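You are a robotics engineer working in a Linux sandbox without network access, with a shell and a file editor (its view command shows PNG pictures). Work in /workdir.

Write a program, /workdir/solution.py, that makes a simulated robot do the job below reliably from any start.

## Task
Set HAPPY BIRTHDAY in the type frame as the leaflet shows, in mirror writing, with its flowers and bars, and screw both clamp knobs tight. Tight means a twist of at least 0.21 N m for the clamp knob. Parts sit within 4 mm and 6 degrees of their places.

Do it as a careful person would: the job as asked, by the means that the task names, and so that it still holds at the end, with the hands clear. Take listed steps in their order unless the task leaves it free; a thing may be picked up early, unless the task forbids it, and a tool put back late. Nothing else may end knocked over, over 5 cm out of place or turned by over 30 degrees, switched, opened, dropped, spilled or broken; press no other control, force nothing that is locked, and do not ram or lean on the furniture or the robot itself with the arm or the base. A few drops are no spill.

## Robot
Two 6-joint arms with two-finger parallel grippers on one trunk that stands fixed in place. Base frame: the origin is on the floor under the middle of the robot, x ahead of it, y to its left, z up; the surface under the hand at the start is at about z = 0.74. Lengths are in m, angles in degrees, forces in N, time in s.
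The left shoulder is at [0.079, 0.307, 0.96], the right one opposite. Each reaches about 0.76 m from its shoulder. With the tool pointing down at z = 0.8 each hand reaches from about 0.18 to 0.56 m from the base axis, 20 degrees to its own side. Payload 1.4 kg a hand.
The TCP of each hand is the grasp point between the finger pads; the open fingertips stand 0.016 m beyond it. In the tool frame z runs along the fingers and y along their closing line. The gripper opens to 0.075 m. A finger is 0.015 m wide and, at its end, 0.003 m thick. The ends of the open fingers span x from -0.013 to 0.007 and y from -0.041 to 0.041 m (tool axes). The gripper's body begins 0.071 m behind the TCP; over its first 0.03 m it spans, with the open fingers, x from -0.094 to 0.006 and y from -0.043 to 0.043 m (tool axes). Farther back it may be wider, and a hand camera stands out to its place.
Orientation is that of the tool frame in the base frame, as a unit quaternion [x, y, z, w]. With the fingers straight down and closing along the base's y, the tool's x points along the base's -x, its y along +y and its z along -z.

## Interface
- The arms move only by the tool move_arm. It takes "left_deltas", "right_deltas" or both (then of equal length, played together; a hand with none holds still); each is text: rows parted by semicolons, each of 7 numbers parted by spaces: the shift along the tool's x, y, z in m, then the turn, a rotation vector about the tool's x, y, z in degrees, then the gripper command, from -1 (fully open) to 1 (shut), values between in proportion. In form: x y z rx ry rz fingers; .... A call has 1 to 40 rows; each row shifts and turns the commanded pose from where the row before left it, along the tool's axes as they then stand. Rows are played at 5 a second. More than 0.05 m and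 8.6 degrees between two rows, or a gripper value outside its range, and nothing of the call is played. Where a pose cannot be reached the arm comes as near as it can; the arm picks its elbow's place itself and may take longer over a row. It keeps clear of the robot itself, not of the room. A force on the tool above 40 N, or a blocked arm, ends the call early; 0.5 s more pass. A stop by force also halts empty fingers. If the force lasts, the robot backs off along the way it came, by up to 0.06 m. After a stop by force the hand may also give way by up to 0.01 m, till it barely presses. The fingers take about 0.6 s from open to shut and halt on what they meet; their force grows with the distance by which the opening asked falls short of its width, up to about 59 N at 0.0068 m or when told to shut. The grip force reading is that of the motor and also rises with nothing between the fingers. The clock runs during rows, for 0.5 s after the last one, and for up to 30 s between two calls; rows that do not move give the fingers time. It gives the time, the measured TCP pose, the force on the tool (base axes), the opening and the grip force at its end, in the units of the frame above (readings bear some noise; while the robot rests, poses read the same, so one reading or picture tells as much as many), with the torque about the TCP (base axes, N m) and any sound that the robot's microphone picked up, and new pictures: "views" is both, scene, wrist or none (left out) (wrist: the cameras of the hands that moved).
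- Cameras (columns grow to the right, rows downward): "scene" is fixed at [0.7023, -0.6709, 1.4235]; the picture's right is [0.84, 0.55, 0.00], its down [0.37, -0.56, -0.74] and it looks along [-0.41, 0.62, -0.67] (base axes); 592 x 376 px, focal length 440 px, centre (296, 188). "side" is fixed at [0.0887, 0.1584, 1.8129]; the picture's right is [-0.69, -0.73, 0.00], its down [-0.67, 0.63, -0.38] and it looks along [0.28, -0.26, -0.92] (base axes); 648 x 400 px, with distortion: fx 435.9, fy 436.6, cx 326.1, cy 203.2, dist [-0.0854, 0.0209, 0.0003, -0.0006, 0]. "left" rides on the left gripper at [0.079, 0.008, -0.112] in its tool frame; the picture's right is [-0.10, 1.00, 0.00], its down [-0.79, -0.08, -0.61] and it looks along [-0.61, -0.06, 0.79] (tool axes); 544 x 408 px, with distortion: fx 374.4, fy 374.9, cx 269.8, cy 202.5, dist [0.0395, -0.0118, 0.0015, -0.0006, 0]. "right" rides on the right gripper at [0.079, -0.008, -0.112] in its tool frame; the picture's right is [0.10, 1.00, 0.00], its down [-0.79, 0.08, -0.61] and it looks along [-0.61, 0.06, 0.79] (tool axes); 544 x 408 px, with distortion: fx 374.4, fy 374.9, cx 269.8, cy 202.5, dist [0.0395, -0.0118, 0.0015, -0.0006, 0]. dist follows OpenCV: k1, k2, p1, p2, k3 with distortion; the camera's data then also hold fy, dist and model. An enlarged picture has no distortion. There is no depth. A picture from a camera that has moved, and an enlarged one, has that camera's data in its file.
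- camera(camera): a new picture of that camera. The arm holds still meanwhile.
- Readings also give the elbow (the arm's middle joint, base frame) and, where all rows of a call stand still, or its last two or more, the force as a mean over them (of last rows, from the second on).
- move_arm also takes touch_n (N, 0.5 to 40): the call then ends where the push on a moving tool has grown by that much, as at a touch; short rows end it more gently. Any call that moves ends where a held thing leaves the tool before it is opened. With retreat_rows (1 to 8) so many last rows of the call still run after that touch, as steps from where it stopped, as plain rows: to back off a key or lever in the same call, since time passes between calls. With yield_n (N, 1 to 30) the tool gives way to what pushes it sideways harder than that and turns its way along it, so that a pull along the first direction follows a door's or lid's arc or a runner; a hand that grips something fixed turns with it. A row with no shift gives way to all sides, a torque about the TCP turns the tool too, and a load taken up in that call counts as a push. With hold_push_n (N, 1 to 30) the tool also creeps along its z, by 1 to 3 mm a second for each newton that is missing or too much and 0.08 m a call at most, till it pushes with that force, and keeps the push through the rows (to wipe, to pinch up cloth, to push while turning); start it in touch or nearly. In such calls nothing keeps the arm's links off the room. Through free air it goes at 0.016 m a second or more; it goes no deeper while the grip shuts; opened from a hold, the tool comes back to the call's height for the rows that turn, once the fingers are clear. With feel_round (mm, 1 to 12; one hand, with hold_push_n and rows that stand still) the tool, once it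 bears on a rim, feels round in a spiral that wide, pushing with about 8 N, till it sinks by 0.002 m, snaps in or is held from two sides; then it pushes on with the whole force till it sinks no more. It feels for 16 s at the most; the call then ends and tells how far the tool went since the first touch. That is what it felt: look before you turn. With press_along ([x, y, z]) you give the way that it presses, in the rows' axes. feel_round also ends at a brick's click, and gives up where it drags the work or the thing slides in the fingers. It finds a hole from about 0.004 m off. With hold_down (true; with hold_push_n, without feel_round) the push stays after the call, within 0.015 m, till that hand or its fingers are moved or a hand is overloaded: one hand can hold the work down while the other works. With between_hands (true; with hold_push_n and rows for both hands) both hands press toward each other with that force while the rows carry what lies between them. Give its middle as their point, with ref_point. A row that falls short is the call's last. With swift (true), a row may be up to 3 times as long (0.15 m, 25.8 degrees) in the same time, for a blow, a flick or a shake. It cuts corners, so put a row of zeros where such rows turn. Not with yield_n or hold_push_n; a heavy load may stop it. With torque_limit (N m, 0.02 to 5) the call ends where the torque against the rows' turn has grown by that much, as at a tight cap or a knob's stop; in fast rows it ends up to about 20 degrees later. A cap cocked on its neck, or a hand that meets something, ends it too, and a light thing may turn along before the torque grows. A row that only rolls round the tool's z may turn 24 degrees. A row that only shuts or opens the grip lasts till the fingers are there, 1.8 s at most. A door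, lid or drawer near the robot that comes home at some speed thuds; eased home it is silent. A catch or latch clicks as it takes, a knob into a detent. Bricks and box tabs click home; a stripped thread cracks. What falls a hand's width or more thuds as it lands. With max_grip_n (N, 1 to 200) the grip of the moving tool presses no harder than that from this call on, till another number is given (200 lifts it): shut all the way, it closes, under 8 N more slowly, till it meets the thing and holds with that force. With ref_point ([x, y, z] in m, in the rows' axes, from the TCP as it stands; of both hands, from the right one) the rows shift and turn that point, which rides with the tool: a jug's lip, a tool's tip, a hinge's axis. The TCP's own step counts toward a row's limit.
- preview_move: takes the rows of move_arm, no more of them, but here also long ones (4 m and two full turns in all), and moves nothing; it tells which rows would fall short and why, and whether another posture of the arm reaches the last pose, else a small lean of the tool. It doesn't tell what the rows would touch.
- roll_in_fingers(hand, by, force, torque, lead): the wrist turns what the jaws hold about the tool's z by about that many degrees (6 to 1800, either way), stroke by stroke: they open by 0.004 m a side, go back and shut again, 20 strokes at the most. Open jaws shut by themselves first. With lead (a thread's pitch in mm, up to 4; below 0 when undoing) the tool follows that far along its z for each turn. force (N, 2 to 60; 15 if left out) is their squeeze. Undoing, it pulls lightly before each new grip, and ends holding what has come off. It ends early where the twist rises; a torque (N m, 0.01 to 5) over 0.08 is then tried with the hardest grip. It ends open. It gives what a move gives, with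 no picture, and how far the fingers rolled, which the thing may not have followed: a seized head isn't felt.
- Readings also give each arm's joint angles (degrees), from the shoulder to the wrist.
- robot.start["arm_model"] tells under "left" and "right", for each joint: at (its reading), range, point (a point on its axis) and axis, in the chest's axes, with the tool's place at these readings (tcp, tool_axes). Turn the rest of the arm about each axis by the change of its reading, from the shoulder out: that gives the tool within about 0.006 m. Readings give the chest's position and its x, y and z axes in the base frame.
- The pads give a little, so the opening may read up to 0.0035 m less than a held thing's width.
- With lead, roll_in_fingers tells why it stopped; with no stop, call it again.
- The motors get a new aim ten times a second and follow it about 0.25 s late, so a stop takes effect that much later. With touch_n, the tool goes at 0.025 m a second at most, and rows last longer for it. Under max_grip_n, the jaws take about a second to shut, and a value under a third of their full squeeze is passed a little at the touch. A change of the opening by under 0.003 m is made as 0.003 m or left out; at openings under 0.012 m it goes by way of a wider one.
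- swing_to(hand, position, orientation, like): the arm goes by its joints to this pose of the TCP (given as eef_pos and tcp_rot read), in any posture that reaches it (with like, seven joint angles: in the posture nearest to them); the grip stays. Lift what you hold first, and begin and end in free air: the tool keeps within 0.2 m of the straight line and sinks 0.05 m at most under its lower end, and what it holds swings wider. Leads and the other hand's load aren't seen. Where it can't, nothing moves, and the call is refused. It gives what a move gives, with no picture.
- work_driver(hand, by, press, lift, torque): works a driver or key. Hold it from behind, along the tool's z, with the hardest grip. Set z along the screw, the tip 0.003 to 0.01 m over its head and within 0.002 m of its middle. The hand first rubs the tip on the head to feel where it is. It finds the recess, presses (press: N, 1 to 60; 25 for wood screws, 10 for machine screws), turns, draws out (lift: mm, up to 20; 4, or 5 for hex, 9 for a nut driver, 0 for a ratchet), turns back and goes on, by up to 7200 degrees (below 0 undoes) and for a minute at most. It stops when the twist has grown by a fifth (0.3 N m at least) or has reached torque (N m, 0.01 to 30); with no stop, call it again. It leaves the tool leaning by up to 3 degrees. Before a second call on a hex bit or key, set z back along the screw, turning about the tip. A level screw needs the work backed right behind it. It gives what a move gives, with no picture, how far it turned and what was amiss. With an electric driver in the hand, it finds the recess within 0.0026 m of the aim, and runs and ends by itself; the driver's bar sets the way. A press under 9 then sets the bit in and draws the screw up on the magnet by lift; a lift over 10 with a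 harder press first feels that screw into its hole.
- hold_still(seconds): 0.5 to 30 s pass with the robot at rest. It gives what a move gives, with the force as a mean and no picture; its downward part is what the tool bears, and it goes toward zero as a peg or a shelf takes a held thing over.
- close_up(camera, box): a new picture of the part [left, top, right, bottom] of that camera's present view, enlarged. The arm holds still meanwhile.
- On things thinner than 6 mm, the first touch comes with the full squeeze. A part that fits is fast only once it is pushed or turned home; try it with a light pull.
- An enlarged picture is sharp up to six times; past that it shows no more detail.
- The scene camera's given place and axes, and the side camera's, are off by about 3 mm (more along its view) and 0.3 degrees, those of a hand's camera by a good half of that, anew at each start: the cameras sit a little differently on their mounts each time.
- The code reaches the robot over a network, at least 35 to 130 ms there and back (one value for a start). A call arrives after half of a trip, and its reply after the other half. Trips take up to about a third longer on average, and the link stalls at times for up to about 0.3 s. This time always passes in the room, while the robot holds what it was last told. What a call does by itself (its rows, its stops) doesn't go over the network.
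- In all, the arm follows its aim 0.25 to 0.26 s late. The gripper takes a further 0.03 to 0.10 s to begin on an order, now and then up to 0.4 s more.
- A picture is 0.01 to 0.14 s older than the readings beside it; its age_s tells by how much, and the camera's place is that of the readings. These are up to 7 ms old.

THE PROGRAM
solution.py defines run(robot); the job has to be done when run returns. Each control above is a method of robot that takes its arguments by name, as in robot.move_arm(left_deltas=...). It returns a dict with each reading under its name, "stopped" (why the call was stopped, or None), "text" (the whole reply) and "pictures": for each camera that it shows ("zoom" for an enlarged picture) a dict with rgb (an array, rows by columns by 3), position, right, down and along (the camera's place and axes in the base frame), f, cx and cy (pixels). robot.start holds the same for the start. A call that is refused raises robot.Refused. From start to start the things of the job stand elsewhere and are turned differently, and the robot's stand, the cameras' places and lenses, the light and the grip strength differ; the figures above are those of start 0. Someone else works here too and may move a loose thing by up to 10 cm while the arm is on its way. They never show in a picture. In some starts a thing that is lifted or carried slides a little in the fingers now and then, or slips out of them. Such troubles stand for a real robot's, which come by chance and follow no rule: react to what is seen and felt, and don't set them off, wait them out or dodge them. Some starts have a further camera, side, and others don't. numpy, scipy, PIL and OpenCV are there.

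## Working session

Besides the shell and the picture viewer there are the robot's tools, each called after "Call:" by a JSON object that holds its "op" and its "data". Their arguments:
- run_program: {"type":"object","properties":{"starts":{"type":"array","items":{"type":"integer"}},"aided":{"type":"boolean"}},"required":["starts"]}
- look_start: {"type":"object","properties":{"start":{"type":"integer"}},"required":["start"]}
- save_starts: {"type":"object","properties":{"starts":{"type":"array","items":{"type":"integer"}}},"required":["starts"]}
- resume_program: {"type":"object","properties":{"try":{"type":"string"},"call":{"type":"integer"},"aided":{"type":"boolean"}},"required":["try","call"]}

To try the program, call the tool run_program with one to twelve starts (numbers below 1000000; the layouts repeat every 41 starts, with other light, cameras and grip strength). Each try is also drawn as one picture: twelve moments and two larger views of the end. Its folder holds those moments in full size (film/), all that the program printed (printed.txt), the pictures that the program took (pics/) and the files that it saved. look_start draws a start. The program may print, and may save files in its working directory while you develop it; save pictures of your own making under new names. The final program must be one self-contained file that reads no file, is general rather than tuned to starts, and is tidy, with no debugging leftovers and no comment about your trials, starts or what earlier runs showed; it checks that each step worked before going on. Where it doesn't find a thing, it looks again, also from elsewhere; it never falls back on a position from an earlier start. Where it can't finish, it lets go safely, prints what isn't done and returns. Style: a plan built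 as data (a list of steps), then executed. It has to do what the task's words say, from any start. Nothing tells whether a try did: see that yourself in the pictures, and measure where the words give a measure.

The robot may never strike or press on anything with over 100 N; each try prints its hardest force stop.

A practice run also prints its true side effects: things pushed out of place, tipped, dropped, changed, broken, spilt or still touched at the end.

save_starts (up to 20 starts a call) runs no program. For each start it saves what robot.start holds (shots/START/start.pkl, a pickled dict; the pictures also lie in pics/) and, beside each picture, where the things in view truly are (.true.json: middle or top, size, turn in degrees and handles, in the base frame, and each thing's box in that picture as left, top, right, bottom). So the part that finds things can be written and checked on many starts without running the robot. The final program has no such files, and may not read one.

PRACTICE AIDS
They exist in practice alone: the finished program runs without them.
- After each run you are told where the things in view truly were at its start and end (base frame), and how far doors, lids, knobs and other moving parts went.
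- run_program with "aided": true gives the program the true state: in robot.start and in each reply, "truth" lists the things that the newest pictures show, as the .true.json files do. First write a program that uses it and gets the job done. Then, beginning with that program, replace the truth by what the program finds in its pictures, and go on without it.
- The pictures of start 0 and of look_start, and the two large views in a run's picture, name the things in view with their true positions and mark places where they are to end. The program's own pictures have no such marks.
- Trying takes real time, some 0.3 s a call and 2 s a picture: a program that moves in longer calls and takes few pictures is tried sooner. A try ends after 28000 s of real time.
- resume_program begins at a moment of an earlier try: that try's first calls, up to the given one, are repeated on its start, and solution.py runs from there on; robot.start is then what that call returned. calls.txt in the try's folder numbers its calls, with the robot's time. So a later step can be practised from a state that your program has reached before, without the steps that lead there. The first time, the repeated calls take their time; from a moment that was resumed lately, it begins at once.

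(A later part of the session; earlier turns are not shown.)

```bash
cd /workdir; cat src/d_world.py
```

```text
# ---------------------------------------------------------------- what is where

MOUNT, ZERO, FLEX, LASH, LENS, LOCAL = range(6)
ARM_DOUBT = np.array([spread(3, 1), np.array([1.5, 1.5, 2, 2.5, 2.5, 3]) * DEG, np.array([0, .06, .06, .3, .3, .3]) * DEG,
                      np.full(6, 0.05 * DEG), spread(1.7, 0.2), np.full(6, 0.08 * DEG)])
PLAY = np.array([0.17, 0.05, 0.04, 0.09, 0.1, 0.07]) * DEG
LYING_FLAT = np.r_[20 * MM, 20 * MM, 0.15 * MM, 0.15 * DEG, 0.15 * DEG, 30 * DEG]
ROWS = ('*HAPPY*', 'BIRTHDAY')
STOCK = Counter(''.join(ROWS), bar=2, clamp=1, knob=2)
LEAST_SHARE = {'frame': 0.45, 'clamp': 0.55, 'bar': 0.65, 'knob': 0.5, **dict.fromkeys(WIDTH, 0.6)}
WEIGHT = {'bar': 0.3, 'knob': 0.5, 'clamp': 1.5}
GATE = 35


@dataclass(eq=False)
class Thing:
    kind: str
    T: np.ndarray
    merit: float = 0.0
    missed: int = 0
    placed: bool = False
    place: np.ndarray = None
    failures: tuple = ()

    @property
    def sure(self):
        return self.placed or (self.merit > LEAST_SHARE[self.kind] + 0.08 and not self.missed)

    @property
    def shape(self):
        return SHAPES[self.kind]

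    @property
    def middle(self):
        return apply(self.T, self.shape.middle)

    @property
    def solids(self):
        return self.shape.solids.at(self.T)


def likenesses(kind, T, near):
    """Of the poses in which a thing at T looks the same, the one most like near."""
    if kind == 'knob':
        return T @ turn(heading(inv(T) @ near) * Z)
    return T @ turn(np.pi * Z) if kind in TWO_WAYS and T[:3, 0] @ near[:3, 0] < 0 else T


def convincing(kind, fit, least_shown):
    return fit is not None and fit.share > LEAST_SHARE[kind] and fit.shown > least_shown and fit.count >= 15


class World:
    """A Kalman filter over the poses of the things and the errors of the arms and their cameras."""

    def __init__(self):
        self.cov, self.slots, self.errors = np.zeros((0, 0)), {}, {}
        self.things, self.frame, self.easel, self.grey, self.joints = [], None, Solids([]), {}, {}
        self.frame_guess, self.found_at, self.held = None, [], dict.fromkeys(SIDE)
        for hand in SIDE:
            self.errors[hand] = np.zeros((6, 6))
            self.errors[hand][LASH] = PLAY
            self.renew(hand, ARM_DOUBT.ravel())

    def renew(self, key, doubt):
        """Forget how sure the filter was about key."""
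        if key not in self.slots:
            self.slots[key] = len(self.cov) + np.arange(len(doubt))
            self.cov = np.pad(self.cov, (0, len(doubt)))
        i = self.slots[key]
        self.cov[i], self.cov[:, i] = 0, 0
        self.cov[i, i] = doubt ** 2

    def add(self, thing, doubt=LYING_FLAT):
        if thing not in self.things:
            self.things.append(thing)
        self.renew(thing, doubt)
        return thing

    def remove(self, thing):
        if thing not in self.things:
            return
        self.things.remove(thing)
        gone = self.slots.pop(thing)
        self.cov = np.delete(np.delete(self.cov, gone, 0), gone, 1)
        self.slots = {key: i - 6 * (i[0] > gone[0]) for key, i in self.slots.items()}

    def loosen(self, thing, mm, degrees):
        i = self.slots[thing][[0, 1, 5]]
        self.cov[i, i] += np.array([mm * MM, mm * MM, degrees * DEG]) ** 2

    def loose(self, kind):
        return [thing for thing in self.things if thing.kind == kind and thing.sure and not thing.placed]

    def lacking(self):
        return STOCK - Counter(thing.kind for thing in [*self.things, *self.held.values()] if thing and thing.sure)

    def in_frame(self, T):
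        return inv(self.frame.T) @ T

    def load(self, hand):
        return WEIGHT.get(self.held[hand].kind, 0.1) if self.held[hand] else 0.0

    def solids(self, without=(), near=None, within=0.0):
        return Solids.join([self.easel] + [thing.solids for thing in self.things if thing not in without and (
            near is None or np.linalg.norm(thing.T[:2, 3] - near[:2]) < within + thing.shape.radius)])

    @property
    def cruise(self):
        """The height at which the hand and its load pass over everything on the table."""
        return max([TABLE + STUD_TOP] + [apply(thing.T, thing.shape.corners)[:, 2].max() for thing in self.things]) + 14 * MM

    def floor(self, p):
        inside = self.frame is not None and (abs(apply(inv(self.frame.T), p)[:2]) < INSIDE).all()
        return TABLE + BED * inside

    # The arms as they truly stand.

    def note_joints(self, hand, q, lash):
        if hand in self.joints:
            moved = abs(q - self.joints[hand][0])
            keep = np.exp(-moved.max() / (15 * DEG)) * np.where(moved > 0.15 * DEG, 0.85, 0.99)
            i = self.slots[hand].reshape(6, 6)[LOCAL]
            self.errors[hand][LOCAL] *= keep
            self.cov[i] *= keep[:, None]
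            self.cov[:, i] *= keep
            self.cov[i, i] += ARM_DOUBT[LOCAL] ** 2 * (1 - keep ** 2)
        self.joints[hand] = q, lash

    def mount(self, hand):
        return nudge(shift(shoulder(hand)), self.errors[hand][MOUNT]) @ shift(-shoulder(hand))

    def bends(self, hand, q, lash):
        e = self.errors[hand]
        return e[ZERO] + e[FLEX] * weight_torques(hand, q, self.load(hand)) - e[LASH] * lash + e[LOCAL]

    def angles(self, hand):
        q, lash = self.joints[hand]
        return q + self.bends(hand, q, lash)

    def tool(self, hand):
        return self.mount(hand) @ fk(hand, self.angles(hand))

    def angles_for(self, hand, T):
        return ik(hand, inv(self.mount(hand)) @ T)

    def strain(self, hand, T):
        q, gap = self.angles_for(hand, T), stand_gap(T)
        cost = strain(q - self.errors[hand][ZERO]) + (np.maximum(0, 0.025 - gap) / 0.008) ** 2
        return np.where((q[..., 2] > BEND + 12 * DEG) & (gap > 0), cost, np.inf)

    def lens(self, hand):
        return nudge(HAND_CAMERA[hand], self.errors[hand][LENS])

    def aim(self, view):
        """Give the view its camera's pose; return how that pose depends on the filter's state."""
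        hand = view.hand
        tool, (q, lash) = self.tool(hand), self.joints[hand]
        view.T = tool @ self.lens(hand)
        J = carry(view.eye - tool[:3, 3]) @ jacobian(hand, self.angles(hand))
        return np.hstack([carry(view.eye - shoulder(hand)), J, J * weight_torques(hand, q, self.load(hand)), -J * lash,
                          np.kron(np.eye(2), tool[:3, :3]), J])

    # Learning from pictures.

    def relation(self, view, thing):
        """State indices, their effect on the pose in which the view sees the thing, and that pose's covariance."""
        J = self.aim(view)
        J = np.hstack([np.eye(6), -carry(thing.T[:3, 3] - view.eye) @ J])
        i = np.r_[self.slots[thing], self.slots[view.hand]]
        return i, J, J @ self.cov[np.ix_(i, i)] @ J.T

    def absorb(self, view, thing, fit):
        """Take a fit in, unless it disagrees with what is known."""
        i, J, S = self.relation(view, thing)
        sight, rough = thing.middle - view.eye, {'knob': 3, 'clamp': 2}.get(thing.kind, 1)
        noise = np.diag(spread(0.15 * rough, 0.15 * rough * MM / thing.shape.radius / DEG) ** 2)
        noise[:3, :3] += np.outer(sight, sight) * (0.15 * rough * MM / thing.shape.radius) ** 2
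        r = offset(thing.T, likenesses(thing.kind, fit.T, thing.T))
        r = r + np.linalg.solve(fit.info + np.diag(spread(100, 60) ** -2), fit.pull)
        gain = np.linalg.solve(np.eye(6) + fit.info @ (S + noise), fit.info)
        if r @ gain @ r > GATE:
            return False
        cross = self.cov[:, i] @ J.T
        step = cross @ gain @ r
        self.cov -= cross @ ((gain + gain.T) / 2) @ cross.T
        for key, slot in self.slots.items():
            if isinstance(key, Thing):
                key.T = nudge(key.T, step[slot])
            else:
                self.errors[key] += step[slot].reshape(self.errors[key].shape)
        self.aim(view)
        thing.missed = 0
        if thing.kind not in WIDTH or unit(view.eye - thing.middle)[2] > LEGIBLE:
            thing.merit = max(thing.merit, fit.share * fit.shown * min(1, 0.4 + 0.6 * view.detail(thing.middle)))
        return True

    def prepare(self, view):
        """Place the view's camera and balance its colours on the bare table."""
        self.aim(view)
        pixels = grid(*[np.linspace(4, n - 5, 40) for n in view.size])
        points = view.on_plane(pixels, TABLE)
        bare = ((points[:, :2] > (0.28, -0.5)) & (points[:, :2] < (0.7, 0.5))).all(1) & (view.sample(view.free, pixels) > 0)
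        bare[bare] = ~self.solids().hide(points[bare], view.eye, 5 * MM)
        if bare.sum() > 60 or view.hand not in self.grey:
            self.grey[view.hand] = np.median(view.sample(view.rgb, pixels[bare] if bare.any() else pixels), 0) + 1.0
        view.balance(self.grey[view.hand])

    def around(self, T, kind, without):
        return self.solids(without, T[:3, 3], SHAPES[kind].radius + 0.06)

    def track(self, view, thing, most_play):
        """Fit a known thing near where it is expected; return whether it was there."""
        if view.detail(thing.middle) < 0.4 or view.shows(apply(thing.T, thing.shape.edges[:, :3])).sum() < 30:
            return False
        S = self.relation(view, thing)[2]
        play = 2.5 * np.sqrt(S.diagonal()[:3].max() + S[5, 5] * thing.shape.radius ** 2)
        if play > most_play:
            return False
        fit = fit_edges(view, thing.shape, thing.T, 2 * S + np.diag(spread(0.4, 0.3 * MM / thing.shape.radius / DEG) ** 2), play,
                        self.around(thing.T, thing.kind, [thing]))
        least_shown = (0.25 if play < 5 * MM else 0.5) * (0.4 if thing.shape.radius > 0.05 else 1)
        return convincing(thing.kind, fit, least_shown) and self.absorb(view, thing, fit)

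    def fit_freely(self, view, thing):
        """The pose in which the view shows a thing if it need not lie flat; None if it is not there."""
        tilt = min(10 * DEG, 4 * MM / thing.shape.radius)
        doubt = self.relation(view, thing)[2] + np.diag(np.r_[2 * MM, 2 * MM, 4 * MM, tilt, tilt, tilt / 2] ** 2)
        fit = fit_edges(view, thing.shape, thing.T, doubt, 8 * MM, self.around(thing.T, thing.kind, [thing]))
        return fit.T if convincing(thing.kind, fit, 0.3) else None

    def fit_guess(self, view, kind, T, aimed, rivals):
        """Fit a guess that was made for the table's height, with the camera thought to be at aimed."""
        top = SHAPES[kind].corners[:, 2].max()
        T = view.T @ inv(aimed) @ T
        pixel = view.pixels(apply(T, top * Z)[None])
        floor = self.floor(view.on_plane(pixel, TABLE + BED + top)[0])
        T = flat(*view.on_plane(pixel, floor + top)[0, :2], heading(T), floor)
        play = 4 * MM if kind in WIDTH else 9 * MM
        probe = self.add(Thing(kind, T), np.r_[play / 2, play / 2, LYING_FLAT[2:5], 4 * DEG])
        S = self.relation(view, probe)[2]
        self.remove(probe)
        return fit_edges(view, SHAPES[kind], T, S + np.diag(spread(0.5, 0.5) ** 2), play, self.around(T, kind, rivals))

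    def take_guess(self, view, options, aimed, seen, only_known):
        """Fit the best of these (score, kind, pose) guesses at one spot, and match it with a known thing or add it."""
        spot = (view.T @ inv(aimed) @ options[0][2])[:3, 3]
        rivals = [t for t in self.things if t is not self.frame and np.linalg.norm(t.T[:2, 3] - spot[:2]) < 0.018]
        if any(t in seen for t in rivals):
            return
        fits = [(score, kind, self.fit_guess(view, kind, T, aimed, rivals)) for score, kind, T in options[:3]
                if score > max(0.66, options[0][0] - 0.1)]
        fits = [(score + fit.share, kind, fit) for score, kind, fit in fits if convincing(kind, fit, 0.85 if kind in WIDTH else 0.7)]
        if not fits:
            return
        _, kind, fit = max(fits, key=lambda entry: entry[0])
        spot = fit.T[:3, 3]
        known = [t for t in self.things if t.kind == kind and t not in seen and np.linalg.norm(t.T[:3, 3] - spot) < 0.08]
        thing = next((t for t in sorted(known, key=lambda t: np.linalg.norm(t.T[:3, 3] - spot)) if self.absorb(view, t, fit)), None)
        if thing is None:
            if only_known or (kind in WIDTH and unit(view.eye - spot)[2] < LEGIBLE + 0.05):
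                return
            if any(t.placed or (t.kind != kind and t.merit > fit.share and not t.missed) for t in rivals):
                return
            thing = self.add(Thing(kind, flat(*spot[:2], heading(fit.T), self.floor(spot))))
            if not self.absorb(view, thing, fit):
                return self.remove(thing)
            for rival in rivals:
                self.remove(rival)
        seen.add(thing)

    def find_bars(self, view, kind, seen):
        size, aimed = BAR if kind == 'bar' else CLAMP, view.T

        def wanted(points):
            return ~self.easel.hide(points, view.eye, 0.01) & (self.frame.solids.gap(points - 0.01 * Z) > 0.002)

        for T in find_rectangles(view, 0.7 * size[2], [size[:2]], np.arange(0, 180, 3) * DEG, kind == 'bar', wanted):
            top = apply(T, grid(np.linspace(-0.07, 0.07, 15), [-0.003, 0.003], [0.7 * size[2]]))
            shown = top[view.shows(top) & ~self.easel.hide(top, view.eye, 0.01)]
            if len(shown) < 20 or Solids.join(t.solids for t in self.things if t in seen or t.placed).gap(top).min() < 0:
                continue
            _, red, yellow = tints(view.sample(view.colour, view.pixels(shown)))
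            if np.mean(red > 0.2 if kind == 'bar' else (red < 0.2) & (yellow < 0.25)) > 0.8:
                self.take_guess(view, [(0.7, kind, T)], aimed, seen, False)

    def find_frame(self, view):
        """Seek the frame. Its parallel edges also fit a rail's width off, so it is taken only once it wins clearly."""
        def fits(guesses):
            found = [fit_edges(view, SHAPES['frame'], T, np.diag(spread(6, 2) ** 2), 7 * MM, Solids([])) for T in guesses]
            return sorted((fit for fit in found if fit is not None and fit.shown > 0.45), key=lambda fit: -fit.share)

        outlines, turns = [2 * INSIDE, 2 * (INSIDE + RAIL)], np.arange(-15, 16, 2.5) * DEG
        found = fits(find_rectangles(view, RAIL_TOP, outlines, turns, False, lambda p: abs(p[:, 1]) < 0.4)[:3])
        found = found and fits(found[0].T @ shift(d * RAIL) for d in grid([-1, 0, 1], [-1, 0, 1], [0]))
        if found and found[0].share > 0.6:
            best = found[0]
            self.frame_guess = flat(*best.T[:2, 3], heading(best.T))
            rivals = [fit.share for fit in found if np.linalg.norm(offset(fit.T, best.T)[:2]) > RAIL / 2]
            if best.shown > 0.5 and best.share > 0.14 + max(rivals + [0.62]):
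                self.frame = self.add(Thing('frame', self.frame_guess, placed=True))
                if not self.absorb(view, self.frame, best):
                    self.frame = self.remove(self.frame)

    def observe(self, view):
        """Learn from a prepared view; return the things that it showed."""
        seen = set()

        def track_all(most_play):
            for thing in sorted(self.things, key=lambda t: (t is not self.frame, -view.detail(t.middle))):
                if thing not in seen and self.track(view, thing, most_play):
                    seen.add(thing)

        def wanted(point):
            known = Solids.join(t.solids for t in self.things if t in seen or t.placed)
            return not self.easel.hide(point[None], view.eye, 0.015)[0] and known.gap(point[None] - 0.008 * Z)[0] > 0.002

        track_all(10 * MM)
        for only_known in (True, False, False)[len(seen) > 1:]:
            aimed = view.T
            for options in find_small_things(view, wanted):
                self.take_guess(view, options, aimed, seen, only_known)
            track_all(25 * MM)
            if not only_known and np.linalg.norm(offset(aimed, view.T)[3:]) < DEG:
                break
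        if self.frame is None:
            self.find_frame(view)
        else:
            self.weed(view, seen)
        return seen

    def weed(self, view, seen):
        """Note the things that are not where they were, seek the long ones anew, and forget what is not there."""
        for thing in [t for t in self.things if t not in seen and not t.placed]:
            top = apply(thing.T, thing.shape.corners[thing.shape.corners[:, 2] > 0.01] * [1.1, 1.1, 1])
            clear = view.shows(top) & ~self.around(thing.T, thing.kind, [thing]).hide(top, view.eye, 0)
            thing.missed += bool(seen) and clear.mean() > 0.8 and view.detail(thing.middle) > 0.9
        for kind in ('bar', 'clamp'):
            if kind in self.lacking():
                self.find_bars(view, kind, seen)
        for thing in [t for t in self.things if t.missed > 1 or (not t.sure and STOCK[t.kind] and not self.lacking()[t.kind])]:
            self.remove(thing)

    def strays(self, view):
        """Points on the table where the view shows wood or brass that no known thing accounts for."""
        above = view.from_above(TABLE, 5 * MM, 0.3)
        if above is None:
            return np.zeros((0, 3))
        points, colour, seen = above
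        _, red, yellow = tints(colour)
        points = points[cv2.erode((seen & (red + yellow > 0.4) & (yellow > 0.15)).astype(np.uint8), np.ones((2, 2))) > 0]
        known = Solids.join(thing.solids for thing in self.things if thing.sure)
        return points[~known.hide(points, view.eye, 7 * MM) & ~self.easel.hide(points, view.eye, 0.02)]
```

```bash
cd /workdir; cat src/e_arm.py
```

```text
# ---------------------------------------------------------------- moving an arm

FULL_OPENING = 0.075
# A joint that moves one way stays behind its aim by  way * (a + b |torque|) + c own weight's torque + d + e load's torque.
FRICTION = np.array([[.27, 0, 0, 0, 0], [.4, .1, -.03, 0, -.7], [.45, .06, 0, 0, -.7]] + [[.58, .13, 0, 0, -5]] * 3) * DEG
FRICTION_DOUBT = np.array([[.1, 0, 0, .03, 0], [.2, .04, .06, .1, .4], [.2, .05, .06, .1, .4]] + [[.2, .1, .15, .08, 3]] * 3) * DEG
SCATTER = np.array([0.12, 0.25, 0.28, 0.14, 0.14, 0.14]) * DEG
JOINT_SETS = np.array(list(itertools.product((False, True), repeat=6)))


class Trouble(Exception):
    """A step did not go as it should."""


def eased(n):
    """n rising shares of a way, slow at both ends."""
    pace = np.minimum(1, np.minimum(np.arange(n) + 1, n - np.arange(n) - 0.4) / 2.5)
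    return np.cumsum(pace) / pace.sum()


class Arm:
    """One arm. Poses given to it are true poses; it makes up for the joints' errors, play and friction."""

    def __init__(self, robot, world, hand):
        self.robot, self.world, self.hand = robot, world, hand
        self.friction = FRICTION.copy()
        self.friction_cov = np.array([np.diag(d ** 2) for d in FRICTION_DOUBT])
        self.opening, self.view = FULL_OPENING, None
        self.grasp, self.grasp_share, self.held_width, self.dropped, self.command_known = None, 0.0, None, None, False
        self.q, self.lash = None, np.zeros(6)
        self.read(robot.start)
        self.command = fk(hand, self.q)

    @property
    def tool(self):
        return self.world.tool(self.hand)

    @property
    def held(self):
        return self.world.held[self.hand]

    def read(self, reply):
        q = np.array(reply[self.hand + '_joint angles'])[[0, 1, 3, 4, 5, 6]] * DEG
        J = jacobian(self.hand, q)[:3]
        miss = reply[self.hand + '_eef_pos'] - fk(self.hand, q)[:3, 3]
        q = q + J.T @ np.linalg.solve(J @ J.T + 0.02 * np.eye(3), miss)
        if self.q is not None:
            self.lash = np.clip(self.lash + (q - self.q) / PLAY, -1, 1)
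        self.q, self.width, self.reply = q, reply[self.hand + '_grip_width'], reply
        self.world.note_joints(self.hand, q, self.lash)

    def drag_terms(self, q, way):
        own, whole = [weight_torques(self.hand, q, load) for load in (0, self.world.load(self.hand))]
        return np.c_[way, way * abs(whole), own, np.ones(6), whole - own]

    def learn_friction(self, way):
        behind, all_terms = ik(self.hand, self.command) - self.q, self.drag_terms(self.q, way)
        if abs(way * (behind - (all_terms * self.friction).sum(1))).max() > 2 * DEG:
            self.command_known = False
        for j, terms in enumerate(all_terms if self.command_known else ()):
            self.friction_cov[j, 3, 3] += (0.15 * SCATTER[j]) ** 2
            miss, gain = behind[j] - terms @ self.friction[j], self.friction_cov[j] @ terms
            if way[j]:
                doubt = terms @ gain + SCATTER[j] ** 2 + miss ** 2 / 4
                self.friction[j] += gain * miss / doubt
                self.friction_cov[j] -= np.outer(gain, gain) / doubt

    def send(self, poses, rest=0, **options):
        """Play commanded poses as rows, then rest rows."""
        rows, fingers, before, short = [], 1 - 2 * self.opening / FULL_OPENING, self.command, False
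        for T in poses:
            step = inv(before) @ T
            spin = rotvec(step[:3, :3])
            n = int(max(np.linalg.norm(step[:3, 3]) / 0.048, np.linalg.norm(spin) / (8.4 * DEG))) + 1
            rows += [[*(step[:3, 3] @ rot(spin * k / n) / n), *(spin / n / DEG), fingers] for k in range(n)]
            before = T
        rows += [[0, 0, 0, 0, 0, 0, fingers]] * rest
        for k in range(0, len(rows), 40):
            text = ';'.join(' '.join(f'{v:.7f}' for v in row) for row in rows[k:k + 40])
            self.read(self.robot.move_arm(**{self.hand + '_deltas': text}, **options))
            short = short or 'out of reach' in self.reply['text']
            if self.reply['stopped']:
                break
        self.command, reason = before, self.reply['stopped']
        if reason or short:
            reached = fk(self.hand, self.q)
            self.command, self.command_known = reached if reason else pose(reached[:3, :3], before[:3, 3]), False
        if self.held and (self.width < self.held_width / 2 or 'left the tool' in (reason or '')):
            self.dropped, self.world.held[self.hand] = self.held.kind, None
            raise Trouble(f'the {self.dropped} slipped from the fingers')
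        if reason:
            raise Trouble(f'the {self.hand} arm was {reason}')

    def swing(self, q):
        """Go by the joints to these readings; afterwards the commanded pose is known exactly."""
        T = fk(self.hand, q)
        self.robot.swing_to(hand=self.hand, position=T[:3, 3].tolist(), orientation=Rotation.from_matrix(T[:3, :3]).as_quat().tolist(),
                            like=(np.insert(q, 2, 0) / DEG).tolist())
        self.command, self.command_known = T, True
        self.send([], rest=2)

    def follow(self, path, rest=2, touching=False, **options):
        """Lead the true joint angles through path, aiming ahead of each joint by its friction."""
        before, q, way, ways, aims = self.world.angles(self.hand), self.q, np.zeros(6), [], []
        start, roam = self.q, abs(np.array(path) - before).max(0)
        for angles in path:
            way = np.where((abs(angles - before) > 0.004 * DEG) & (roam > 0.06 * DEG), np.sign(angles - before), way)
            lash = np.where(way == 0, self.lash, way)
            q = angles - self.world.bends(self.hand, q + angles - before, lash)
            if not aims:
                aims.append(start + (self.drag_terms(start, 0.8 * way) * self.friction).sum(1))
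            aims.append(q + (self.drag_terms(q, way) * self.friction).sum(1))
            ways.append(way)
            before = angles
        lowest = np.maximum(LOW + DEG, [-9, -9, BEND + 8 * DEG, -9, -9, -9])
        self.send([fk(self.hand, np.clip(aim, lowest, HIGH - DEG)) for aim in aims], rest, **options)
        last = np.vstack([start, *path])[-4:]
        sure = (way * (self.q - start) > 0.3 * DEG) & (np.array(ways[-3:]) == way).all(0)
        self.lash = np.where(abs(last[-1] - last[0]) > 0.5 * DEG, way, self.lash) if len(path) > 3 else self.lash
        self.world.joints[self.hand] = self.q, self.lash
        if not touching:
            self.learn_friction(way * sure)

    def glide(self, *goals, pace=10 * MM, **options):
        """Move the tool along straight lines through these poses."""
        T, path = self.tool, []
        for goal in goals:
            d = offset(T, goal)
            n = int(max(np.linalg.norm(d[:3]) / pace, np.linalg.norm(d[3:]) / (0.35 * DEG * pace / MM))) + 2
            path += [self.world.angles_for(self.hand, nudge(T, d * share)) for share in eased(n)]
            T = goal
        self.follow(path, **options)

    def settle(self, goal, tolerance, point=np.zeros(3), tries=4, **options):
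        """Trim the pose until the tool's point is within tolerance (a nudge) of where goal has it.

        Each joint that is moved brings its own scatter, so only the most useful ones are; one that sticks is urged harder.
        """
        urge = np.zeros(6)
        for attempt in range(tries + 1):
            T, angles = self.tool, self.world.angles(self.hand)
            miss = offset(T @ shift(point), goal @ shift(point)) / tolerance
            J = carry(T[:3, :3] @ point) @ jacobian(self.hand, angles) / tolerance[:, None]
            choices = []
            for used in JOINT_SETS:
                A = J * used
                step = np.linalg.solve(A.T @ A + np.eye(6) / (8 * DEG) ** 2, A.T @ miss)
                choices.append((((miss - A @ step) ** 2).sum() + 0.5 * ((A * SCATTER) ** 2).sum(), step))
            step = min(choices, key=lambda choice: choice[0])[1]
            if abs(miss).max() < 1 or attempt == tries or not step.any():
                return abs(miss).max()
            urge *= urge * step > 0
            self.follow([angles + (step + urge) * share for share in ((0.6, 1) if abs(step).max() > DEG else (1,))], rest=1, **options)
            stuck = (self.world.angles(self.hand) - angles) * step < 0.3 * step ** 2
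            urge = stuck * np.clip(urge + 0.7 * step, -0.8 * DEG, 0.8 * DEG)

    def bulk(self):
        """Points on the hand and on what it holds, in the tool's frame."""
        points = hand_points(self.opening, self.width)
        return np.vstack([points, apply(self.grasp, self.held.shape.corners)]) if self.held else points

    def route(self, q0, q1):
        """Joint angles from q0 to q1 that pass just over the things on the table; None if something is in the way."""
        mount, points = self.world.mount(self.hand), self.bulk()

        def gap(T):
            return min(self.world.easel.gap(apply(T, points)).min(), stand_gap(T))

        poses = [mount @ fk(self.hand, q) for q in np.linspace(q0, q1, 9)]
        length = max(max(np.linalg.norm(d[:3]) / 0.045, np.linalg.norm(d[3:]) / (8 * DEG)) for d in map(offset, poses, poses[1:]))
        low, high = [apply(T, points)[:, 2].min() for T in (poses[0], poses[-1])]
        margin = min(0.012, gap(poses[0]) - 0.004, gap(poses[-1]) - 0.004)
        path = []
        for share in eased(int(8 * length) + 4):
            q = q0 + (q1 - q0) * share
            T = mount @ fk(self.hand, q)
            lift = low + (high - low) * share - apply(T, points)[:, 2].min()
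            lifted = shift(lift * Z) @ T
            if lift > 0 or np.isfinite(self.world.strain(self.hand, lifted)):
                q = self.world.angles_for(self.hand, lifted)
            if gap(mount @ fk(self.hand, q)) < margin:
                return None
            path.append(q)
        return path

    def rise(self):
        """Lift the hand straight up till it is above everything on the table."""
        lack = self.world.cruise - apply(self.tool, self.bulk())[:, 2].min()
        if lack > 6 * MM:
            self.glide(shift(lack * Z) @ self.tool, rest=1)
        if not self.command_known:
            self.swing(self.q)

    def travel(self, goal):
        """Go through free air to a pose above the things, if need be drawing the hand in on the way."""
        self.rise()
        hand, base = self.hand, shoulder(self.hand) * [1, 1, 0]
        q0, q1 = self.world.angles(hand), self.world.angles_for(hand, goal)
        azimuth = -SIDE[hand] * np.clip((q0[0] + q1[0]) / 2, -40 * DEG, 50 * DEG)
        middles = [np.r_[ik(hand, downward(base + rot(azimuth * Z) @ p, azimuth))[:5], (q0[5] + q1[5]) / 2] for p in ([.36, 0, .86], [.32, 0, 1])]
        drawn = [[self.world.angles_for(hand, shift(d * unit((base - T[:3, 3]) * [1, 1, 0])) @ T) for T in (self.tool, goal)] for d in (0.08, 0.16)]
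        detours = [[]] + [[q] for q in [*middles, *drawn[0], *drawn[1]]] + [[a, q, b] for (a, b), q in itertools.product(drawn, middles)]
        for vias in detours:
            stations = [q0, *vias, q1]
            legs = [self.route(a, b) for a, b in zip(stations, stations[1:])]
            if None not in legs and all(np.isfinite(strain(q)) for q in vias):
                return self.follow(sum(legs, []))
        raise Trouble(f'no free way for the {hand} arm')

    def home(self):
        s = SIDE[self.hand]
        return downward([0.21, 0.45 * s, 0.98], 45 * DEG * s)

    @property
    def parked(self):
        return np.linalg.norm(offset(self.tool, self.home())[:3]) < 0.04

    def park(self):
        if not self.parked:
            self.travel(self.home())

    def above(self, T):
        """T, raised till the hand and its load are over everything on the table."""
        return shift(max(0, self.world.cruise - apply(T, self.bulk())[:, 2].min()) * Z) @ T

    def blind_view(self):
        """What the camera could see past the shut fingers, for planning a look."""
        view = View(self.robot.start['pictures'][self.hand], self.hand)
        view.T = HAND_CAMERA[self.hand]
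        view.cover(np.vstack([FINGER, FINGER * [1, -1, 1]]))
        view.cover(prism(rectangle(0.096, 0.14, (-0.042, 0)), -0.09, -0.056))
        return view

    def take(self, thing, grasp):
        self.world.held[self.hand], self.grasp, self.grasp_share, self.held_width = thing, grasp, 0.0, self.width

    def fingers(self, opening, **options):
        self.opening = float(np.clip(opening, 0, FULL_OPENING))
        if opening:
            self.world.held[self.hand] = None
        self.send([], rest=1, **options)
```

```bash
cd /workdir; cat src/f_plan.py
```

```text
# ---------------------------------------------------------------- choosing a grip and a way in

TIP = np.array([0.001, 0, FINGERTIP])
FINGER_BODY = Solids.around(FINGER[:8], FINGER[4:])
RELAY_COST, SWITCH_COST, TURN_COST = 7, 1, 25


@dataclass
class Grip:
    """The tool's pose in a thing's own axes, and the thing's width between the fingers.

    A rough grip may turn the thing, and only serves to take it to a better place on the table.
    """
    T: np.ndarray
    width: float
    cost: float
    rough: bool = False


@dataclass
class Seat:
    """Where a thing goes, in the frame's axes: poses in free air, poses in touch, and how it lies when let go.

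    The fingers open by release each, and then shove it that far toward the far rail.
    """
    clear: list
    touch: list
    home: np.ndarray
    release: float
    axis: np.ndarray = None
    shove: float = 0.0
    stud: bool = False


@dataclass
class Move:
    cost: float
    thing: Thing
    T: np.ndarray
    hand: str
    grip: Grip
    seat: Seat
    opening: float = None


def gripping_faces(kind):
    """For each way to close on an upright thing: the turn, the width, places along it (mm) and the fingertips' height."""
    if kind == 'knob':
        return [(yaw * DEG, 2 * KNOB_RADIUS, [0], KNOB_HEAD + 2 * MM) for yaw in range(0, 180, 15)]
    if kind == 'clamp':
        return [(0, HANDLE[1], [0], CLAMP[2] + 6 * MM), (np.pi / 2, HANDLE[0], [0], CLAMP[2] + 5 * MM)]
    if kind == 'bar':
        return [(0, BAR[1], [0, -20, 20, -40, 40], 7 * MM)]
    return [(0, DEPTH, [0, -2, -4], WOOD - 9.5 * MM), (np.pi / 2, WIDTH[kind], [0], WOOD - 11 * MM)]


def exact_grips(kind):
    slide = 20 if kind == 'bar' else 3
    return [Grip(downward([x * MM, 0, z], yaw + back, lean * DEG) @ shift(-TIP), width, ((lean - 12) / 25) ** 2 + (x / slide) ** 2 / 2)
            for yaw, width, places, z in gripping_faces(kind) for x, back, lean in itertools.product(places, (0, np.pi), range(-10, 45, 10))]


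def rough_grips(kind):
    faces = [(yaw, width, places, z, 0) for yaw, width, places, z in gripping_faces(kind)]
    if kind in WIDTH:
        faces = [(yaw, width, [0, 6 - (WIDTH[kind] + DEPTH - width) / 2 / MM], z, 0) for yaw, width, _, z, _ in faces]
        faces += [(s * np.arctan2(WIDTH[kind], DEPTH), np.hypot(WIDTH[kind], DEPTH), [0], WOOD - 9 * MM, 2) for s in (-1, 1)]
        faces += [(0, DEPTH, [0], WOOD - 4.5 * MM, 3)]
    options = []
    for yaw, width, places, z, cost in faces:
        skews = [0] if kind == 'knob' else [0, -8, 8] if cost else [0, -10, 10, -20, 20]
        for x, back, skewed, tilt, lean in itertools.product(places, (0, 180), skews, (0, -12, 12), [*range(-35, 45, 7), 46, 50, 53]):
            T = flat(0, 0, yaw + back * DEG, z) @ flat(x * MM, 0, skewed * DEG, 0) @ turn(tilt * DEG * X) @ downward(np.zeros(3), 0, lean * DEG)
            options.append(Grip(T @ shift(-TIP), width + 0.2 * MM * (abs(skewed) + abs(tilt)),
                                cost + (skewed / 12) ** 2 + (tilt / 9) ** 2 + (lean / 40) ** 2 + abs(x) / (30 if kind == 'bar' else 4), True))
    return options


def any_grips(thing):
    """Grips for a thing that lies anyhow, in groups that differ only in how deep the fingers reach."""
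    kind, R, middle = thing.kind, thing.T[:3, :3], thing.shape.middle
    if kind == 'knob':
        level = np.arctan2(R[2, 1], R[2, 0]) + np.pi / 2
        faces = [(rot((level + a * DEG) * Z)[:, 0], 2 * KNOB_RADIUS, (KNOB_HEAD + KNOB_TOP) / 2 * Z) for a in range(0, 180, 45)]
    elif kind == 'clamp':
        faces = [(axis, HANDLE @ axis, (CLAMP[2] + HANDLE[2] / 2) * Z) for axis in (X, Y)]
        faces += [(axis, CLAMP @ axis, [x, 0, CLAMP[2] / 2]) for axis in (Y, Z) for x in (-0.025, 0.025)]
    elif kind == 'bar':
        faces = [(axis, BAR @ axis, middle + x * X) for axis in (Y, Z) for x in (0, -0.035, 0.035)]
    else:
        faces = [(X, WIDTH[kind], middle), (Y, DEPTH, middle), (Z, RELIEF, middle)]
    groups = []
    for (axis, width, centre), sign, lean in itertools.product(faces, (1, -1), (-36, -28, -15, 0, 15, 30, 40, 46, 52)):
        if abs(R[2] @ axis) < 0.72:
            down = unit(axis * (R[2] @ axis) - R[2])
            T = pose(np.c_[np.cross(sign * axis, down), sign * axis, down], centre) @ turn(-lean * DEG * Y)
            groups.append([Grip(T @ shift(depth * MM * Z - TIP), width, cost + (lean / 50) ** 2, True)
                           for depth, cost in ((4, 0), (1, 1), (-2.5, 4), (-6, 9))])
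    return groups


def awkwardness(points):
    """How far these points lie outside the part of the table where the hands work well."""
    far = np.min([np.linalg.norm((points - shoulder(hand))[..., :2], axis=-1) for hand in SIDE], 0)
    return np.maximum(0, far - 0.55) + np.maximum(0, 0.28 - points[..., 0])


GRIPS = {kind: exact_grips(kind) for kind in STOCK}


def block_seat(x, y, gap, height, shove):
    """A block goes in tipped back, so that the far finger clears the bar, and slides up to its right neighbour."""
    home = flat(x - 1.5 * MM, y, -np.pi / 2, BED)
    tipped = turn(-20 * DEG * Y, home[:3, 3] - DEPTH / 2 * X) @ home
    clear, touch = [(0, gap, 24 * MM), (0, gap, height)], [(0, -3 * MM, height), (0, -2.5 * MM, -MM)]
    return Seat(*[[shift(p) @ tipped for p in points] for points in (clear, touch)], shift(1.5 * MM * X) @ home, 7 * MM, X, shove)


def bar_seat(x, gap, shove):
    """A bar goes in right end first, slides up to the side rail and is levelled."""
    home = flat(x - gap, 0, np.pi / 2, BED)
    corner = home[:3, 3] - [BAR[1] / 2, INSIDE[1] - 1 * MM, 0]
    clear, touch = [(0, 5, 24, 5), (0, 5, 3, 5)], [(0, -4, 2, 5), (0, -3.5, -1, 0)]
    return Seat(*[[shift(np.array(p[:3]) * MM) @ turn(p[3] * DEG * X, corner) @ turn(-15 * DEG * Y, corner) @ home for p in points]
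                  for points in (clear, touch)], shift(gap * bool(shove) * X) @ home, 3.5 * MM, X, shove)


def clamp_seat(x):
    """The clamp bar is slid up level to the type, above the studs' posts, then goes down like a spacing bar."""
    home = flat(x, 0, np.pi / 2, BED)
    corner = home[:3, 3] - [0, INSIDE[1] - 1 * MM, 0]
    back = (STUDS[0, 0] + 2.3 * MM - x + CLAMP[1] / 2) / 2 / MM
    clear = [(back, 5, 30, 0), (back, 5, 17, 0)]
    touch = [(3.5, 5, 16, 0), (2, 5, -0.5, 4.8), (1.5, -5, 0, 4.8), (1.5, -4.5, -2, 0)]
    return Seat(*[[shift(np.array(p[:3]) * MM) @ turn(p[3] * DEG * X, corner) @ home for p in points] for points in (clear, touch)],
                home, 3 * MM)


def knob_seat(stud, yaw=0.0):
    """A knob is brought over its stud and pressed lightly onto it."""
    top = flat(*stud, yaw, STUD_TOP)
    return Seat([shift(z * MM * Z) @ top for z in (10, 3)], [shift(-8 * MM * Z) @ top], shift(-3 * MM * Z) @ top, 6 * MM, stud=True)


def table_seat(home, held=None):
    """A place on the table; the thing may be let go tilted, as held, to drop back on its face."""
    held = home if held is None else held
    return Seat([shift(10 * MM * Z) @ held], [shift(-1.5 * MM * Z) @ held], home, 6 * MM)


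class Planner:
    def __init__(self, world):
        self.world = world

    def crowding(self, tools, openings, thing):
        """A cost for the hand's nearness to anything but this thing at these poses."""
        world, gap = self.world, 1.0
        centre = tools[-1][:3, 3]
        room = world.solids([thing], centre, 0.2)
        corners = np.vstack([apply(t.T, t.shape.corners) for t in world.things if t is not thing])
        corners = corners[np.linalg.norm(corners - centre, axis=1) < 0.08]
        for T, opening in itertools.product(tools, openings):
            points = apply(T, hand_points(opening))
            body = points[:len(HAND_POINTS)]
            local = apply(inv(T), corners)
            local[:, 1] = abs(local[:, 1]) - opening / 2
            gap = min(gap, room.gap(points).min(), points[:, 2].min() - TABLE, body[:, 2].min() - TABLE - 0.008,
                      room.gap(body).min() - 0.005, FINGER_BODY.gap(local).min(initial=1))
        return np.inf if gap < -2 * MM else (max(0, 3.5 * MM - gap) / (1.5 * MM)) ** 2

    def taking(self, T, grip, thing):
        """The cost of the hand's way down to a thing at T, and how wide it opens for that."""
        tools = [shift(z * Z) @ T @ grip.T for z in (0.02, 0.01, 0)]
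        options = []
        for spare, cost in ((0.018, 0), (0.011, 2), (0.007, 6)):
            if not options or min(options)[0] > cost:
                options.append((self.crowding(tools, [grip.width + spare], thing) + cost, grip.width + spare))
        return min(options)

    def putting(self, seat, grip, thing):
        frame = self.world.frame.T
        last = seat.touch[-1]
        rest = pose(last[:3, :3], last[:3, 3] + (seat.home[:3, 3] - last[:3, 3]) * [0, 1, 0] + MM * Z)
        return max(self.crowding([frame @ T @ grip.T for T in seat.clear], [grip.width], thing),
                   self.crowding([frame @ rest @ grip.T], [grip.width, grip.width + 2 * seat.release], thing))

    def reach(self, hand, poses, options):
        """Strain of the arm for each of the thing's poses (first axes) and grips (last axis), there and above."""
        tools = poses[..., None, :, :] @ np.array([grip.T for grip in options])
        return np.maximum(self.world.strain(hand, tools), self.world.strain(hand, shift(0.03 * Z) @ tools))

    def stroke(self, hand, stud, tool):
        """The longest clockwise turn, from one heading to another, of a knob on this stud with the tool so placed on it."""
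        yaws = np.arange(360, -360, -4) * DEG
        poses = self.world.frame.T @ np.array([flat(*stud, yaw, POST_TOP + 8 * MM) for yaw in yaws])
        costs = self.reach(hand, poses, [Grip(tool, 0, 0)])[:, 0]
        run = max((list(run) for free, run in itertools.groupby(range(len(yaws)), lambda k: costs[k] < 4) if free), key=len, default=[0])
        return yaws[run[0]], yaws[run[-1]]

    def final_grips(self, hand, thing, seat):
        """The cost of each grip for bringing the thing into its seat with this hand."""
        options, frame = GRIPS[thing.kind], self.world.frame.T
        if seat.stud:
            leans = {round(grip.T[2, 0], 3): grip.T for grip in options}
            sweeps = {lean: -np.diff(self.stroke(hand, seat.home[:2, 3], T))[0] for lean, T in leans.items()}
            return np.array([20 / sweep + 4 * abs(grip.T[2, 0]) if (sweep := sweeps[round(grip.T[2, 0], 3)]) > 1 else np.inf for grip in options])
        costs = 2 * self.reach(hand, frame @ np.array(seat.clear + seat.touch), options).max(0)
        for k, grip in enumerate(options):
            if seat.axis is not None and abs((seat.home @ grip.T)[:3, 1] @ seat.axis) < 0.9:
                costs[k] = np.inf
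            if np.isfinite(costs[k]):
                costs[k] += grip.cost + self.putting(seat, grip, thing)
        return costs

    def seat_cost(self, kind, seat):
        return min(self.final_grips(hand, Thing(kind, None), seat).min() for hand in SIDE)

    def free_spots(self, thing):
        """Poses on the table, among the other things, with room around them."""
        world = self.world
        area = ConvexHull([t.T[:2, 3] for t in world.things] + world.found_at).equations
        spots = grid(np.arange(0.2, 0.7, 0.025), np.arange(-0.5, 0.55, 0.025), [TABLE])
        spots = spots[(spots[:, :2] @ area[:, :2].T + area[:, 2]).max(1) < -0.005]
        room = world.solids([thing])
        gaps = room.gap(spots + 4 * MM * Z)
        poses = np.array([flat(x, y, yaw) for (x, y, _), yaw in
                          itertools.product(spots[gaps >= min(0.036, np.percentile(gaps, 90))], np.arange(0, 360, 30) * DEG)])
        if thing.shape.radius > 0.05:
            gaps = np.array([room.gap(apply(T, np.linspace([-0.085, 0, 0.004], [0.085, 0, 0.004], 9))).min() for T in poses])
            poses = poses[gaps >= min(0.024, np.percentile(gaps, 98))]
        return poses

    def relays(self, thing, T, hand, options, spots, onward):
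        """Moves of a thing at T to one of these spots, from each of which it costs onward to go on."""
        costs = self.reach(hand, T, options) + [grip.cost for grip in options]
        moves = []
        for k in np.flatnonzero(np.isfinite(costs)):
            totals = costs[k] + onward + self.reach(hand, spots, [options[k]])[:, 0] + 4 * np.linalg.norm(spots[:, :3, 3] - T[:3, 3], axis=1)
            moves += [Move(RELAY_COST + totals[i], thing, T, hand, options[k], table_seat(self.world.in_frame(spots[i])))
                      for i in np.argsort(totals)[:12:4] if np.isfinite(totals[i])]
        return moves

    def plan(self, things, seat, busy):
        """The best next move for one of these things: into the seat, or to a place on the table that suits it better."""
        kind = things[0].kind
        final = {hand: self.final_grips(hand, things[0], seat) + SWITCH_COST * (hand != busy) for hand in SIDE}
        options, moves = GRIPS[kind], []
        starts = [(thing, thing.T @ turn(yaw * Z)) for thing in things for yaw in (0, np.pi)[:1 + (kind in TWO_WAYS)]]
        for (thing, T), hand in itertools.product(starts, SIDE):
            costs = self.reach(hand, T, options) + final[hand]
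            moves += [Move(cost, thing, T, hand, grip, seat) for cost, grip in zip(costs, options) if np.isfinite(cost)]
        best, least = self.cheapest(moves, seat), min(costs.min() for costs in final.values())
        if best is None or best.cost > RELAY_COST + least:
            spots = self.free_spots(things[0])
            onward = np.min([(self.reach(hand, spots, options) + final[hand]).min(1) for hand in SIDE], 0)
            moves = [move for (thing, T), hand in itertools.product(starts, SIDE) for move in self.relays(thing, T, hand, options, spots, onward)]
            best = self.cheapest(moves, seat, best)
            if best is None or best.cost > 3 * RELAY_COST + least:
                best = self.cheapest([move for thing in things for move in self.rough_relays(thing, spots, onward + RELAY_COST)], seat, best)
        return best

    def rough_relays(self, thing, spots, onward):
        options, moves = rough_grips(thing.kind), []
        for hand in SIDE:
            costs = self.reach(hand, thing.T, options) + [grip.cost for grip in options]
            few = np.argsort(costs)[:150]
            costs = [costs[k] + self.taking(thing.T, options[k], thing)[0] if np.isfinite(costs[k]) else np.inf for k in few]
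            moves += self.relays(thing, thing.T, hand, [options[few[k]] for k in np.argsort(costs)[:8]], spots, onward)
        return moves

    def set_downs(self, thing, hand, grip, spots, here):
        """Seats on the table for a thing in this grip, with their costs: the nearer to upright it comes to lie, the cheaper."""
        seats, kind = [], thing.kind
        remoteness = 4 * np.linalg.norm(spots[:, :3, 3] - here, axis=1) + 100 * awkwardness(spots[:, :3, 3] - 0.02 * X)
        for rank, R in attitudes(kind):
            tilts = [a * R @ grip.T[:3, 1] for a in (0, -12, 12, -22, 22)] + [a * X for a in (-38, 38) if kind == 'bar' and not rank]
            for tilt in tilts:
                held = lying(kind, rot(tilt * DEG) @ R)
                tool = held @ grip.T
                if tool[2, 2] < -0.55 and apply(tool, HAND_POINTS)[:, 2].min() > 0.01:
                    costs = self.reach(hand, spots @ held, [grip])[:, 0] + remoteness + TURN_COST * rank + tilt @ tilt / 11 ** 2
                    seats += [(costs[i], table_seat(self.world.in_frame(spots[i]) @ lying(kind, R), self.world.in_frame(spots[i]) @ held))
                              for i in np.argsort(costs)[:20:4] if np.isfinite(costs[i])]
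        return seats

    def righting(self, thing):
        """The best move to bring a fallen thing to the table, upright or nearer to it."""
        moves, spots = [], self.free_spots(thing)
        for group, hand in itertools.product(any_grips(thing), SIDE):
            costs = self.reach(hand, thing.T, group) + [grip.cost for grip in group]
            totals = [cost + self.taking(thing.T, grip, thing)[0] if np.isfinite(cost) else cost for cost, grip in zip(costs, group)]
            k = np.argmin(totals)
            if np.isfinite(totals[k]):
                moves += [Move(costs[k] + cost, thing, thing.T, hand, group[k], seat)
                          for cost, seat in self.set_downs(thing, hand, group[k], spots, thing.middle)]
        return self.cheapest(moves, None)

    def cheapest(self, moves, seat, best=None):
        """The best of these moves once the room for the hand is reckoned in."""
        for move in sorted(moves, key=lambda move: move.cost):
            if best is not None and move.cost > best.cost:
                break
            extra, move.opening = self.taking(move.T, move.grip, move.thing)
            R = (move.T @ move.grip.T)[:3, :3]
            extra += sum(5 * np.exp(-(rotvec(R.T @ failed) ** 2).sum() / (20 * DEG) ** 2) for failed in move.thing.failures[1:])
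            move.cost += extra + (self.putting(move.seat, move.grip, move.thing) if move.seat is not seat and np.isfinite(extra) else 0)
            if move.cost < (best.cost if best else np.inf):
                best = move
        return best

    def takeable(self, thing):
        """The least cost of gripping a thing where it lies."""
        options = GRIPS[thing.kind]
        moves = [Move(cost, thing, thing.T, hand, grip, None) for hand in SIDE
                 for cost, grip in zip(self.reach(hand, thing.T, options), options) if np.isfinite(cost)]
        return getattr(self.cheapest(moves, None), 'cost', np.inf)

    def stroking(self, turns, costs, start, end, touched):
        """The cost, hand and turn (one of these) with which the shut fingers best go from one point to another."""
        options = []
        for hand in SIDE:
            strains = np.max([self.world.strain(hand, shift(p) @ turns) for p in (start, end, start + 0.025 * Z)], 0)
            options += [(cost, hand, T) for cost, T in zip(strains + costs, turns) if np.isfinite(cost)]
        best = (np.inf, None, None)
        for cost, hand, T in sorted(options, key=lambda option: option[0])[:300]:
            if cost < best[0]:
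                cost += self.crowding([shift(p) @ T for p in (start + 0.015 * Z, start)], [0], None)
                cost += self.crowding([shift(end) @ T], [0], touched) if touched else 0
                best = min(best, (cost, hand, T), key=lambda option: option[0])
        return best

    def pushing(self, start, end):
        way = unit(end - start)
        turns = np.array([turn(-tilt * np.cross(Z, way)) @ downward(np.zeros(3), np.arctan2(way[1], way[0]) + yaw, lean) @ shift(-TIP)
                          for tilt, yaw, lean in grid([10, 20, 30, 40], [-90, 0, 90, 180], range(-10, 45, 10)) * DEG])
        return self.stroking(turns, 3 * (1 + turns[:, 2, 2]), start, end, None)

    def dragging(self, thing):
        """How best to draw a thing to a handier place with a fingertip on its top: from where to where, the hand and its turn."""
        room, top = self.world.solids([thing]), thing.shape.corners[:, 2].max()
        rim = apply(thing.T, thing.shape.edges[thing.shape.edges[:, 2] < MM, :3]) + 3 * MM * Z
        least = min(4 * MM, room.gap(rim).min() - MM)
        ways = [length * rot(yaw * Z)[:, 0] for length, yaw in grid([0.015, 0.03, 0.045, 0.06], np.arange(0, 360, 15) * DEG)]
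        ways = [way for way in ways if all(room.gap(rim + share * way).min() > least for share in (0.25, 0.5, 0.75, 1))]
        tips = np.vstack([FINGER[:4], FINGER[:4] * [1, -1, 1]])
        turns = [downward(np.zeros(3), yaw, lean) @ turn(roll * Z) for yaw, lean, roll in
                 grid(range(0, 360, 15), range(0, 70, 6), range(-120, 121, 30)) * DEG]
        turns = np.array([shift(-np.average(p := apply(T, tips), 0, np.exp(-(p[:, 2] - p[:, 2].min()) / (0.3 * MM)))) @ T for T in turns])
        for way in sorted(ways, key=lambda way: awkwardness(thing.middle + way) + 0.3 * max(0, 0.02 - room.gap(rim + way).min()))[:12:3]:
            start = apply(thing.T, top * Z) - 3 * MM * unit(way)
            cost, hand, T = self.stroking(turns, 2 * (1 + turns[:, 2, 2]), start + 4 * MM * Z, start + way, thing)
            if np.isfinite(cost):
                return start, start + way, hand, T
        raise Trouble(f'the {thing.kind} is out of reach')
```

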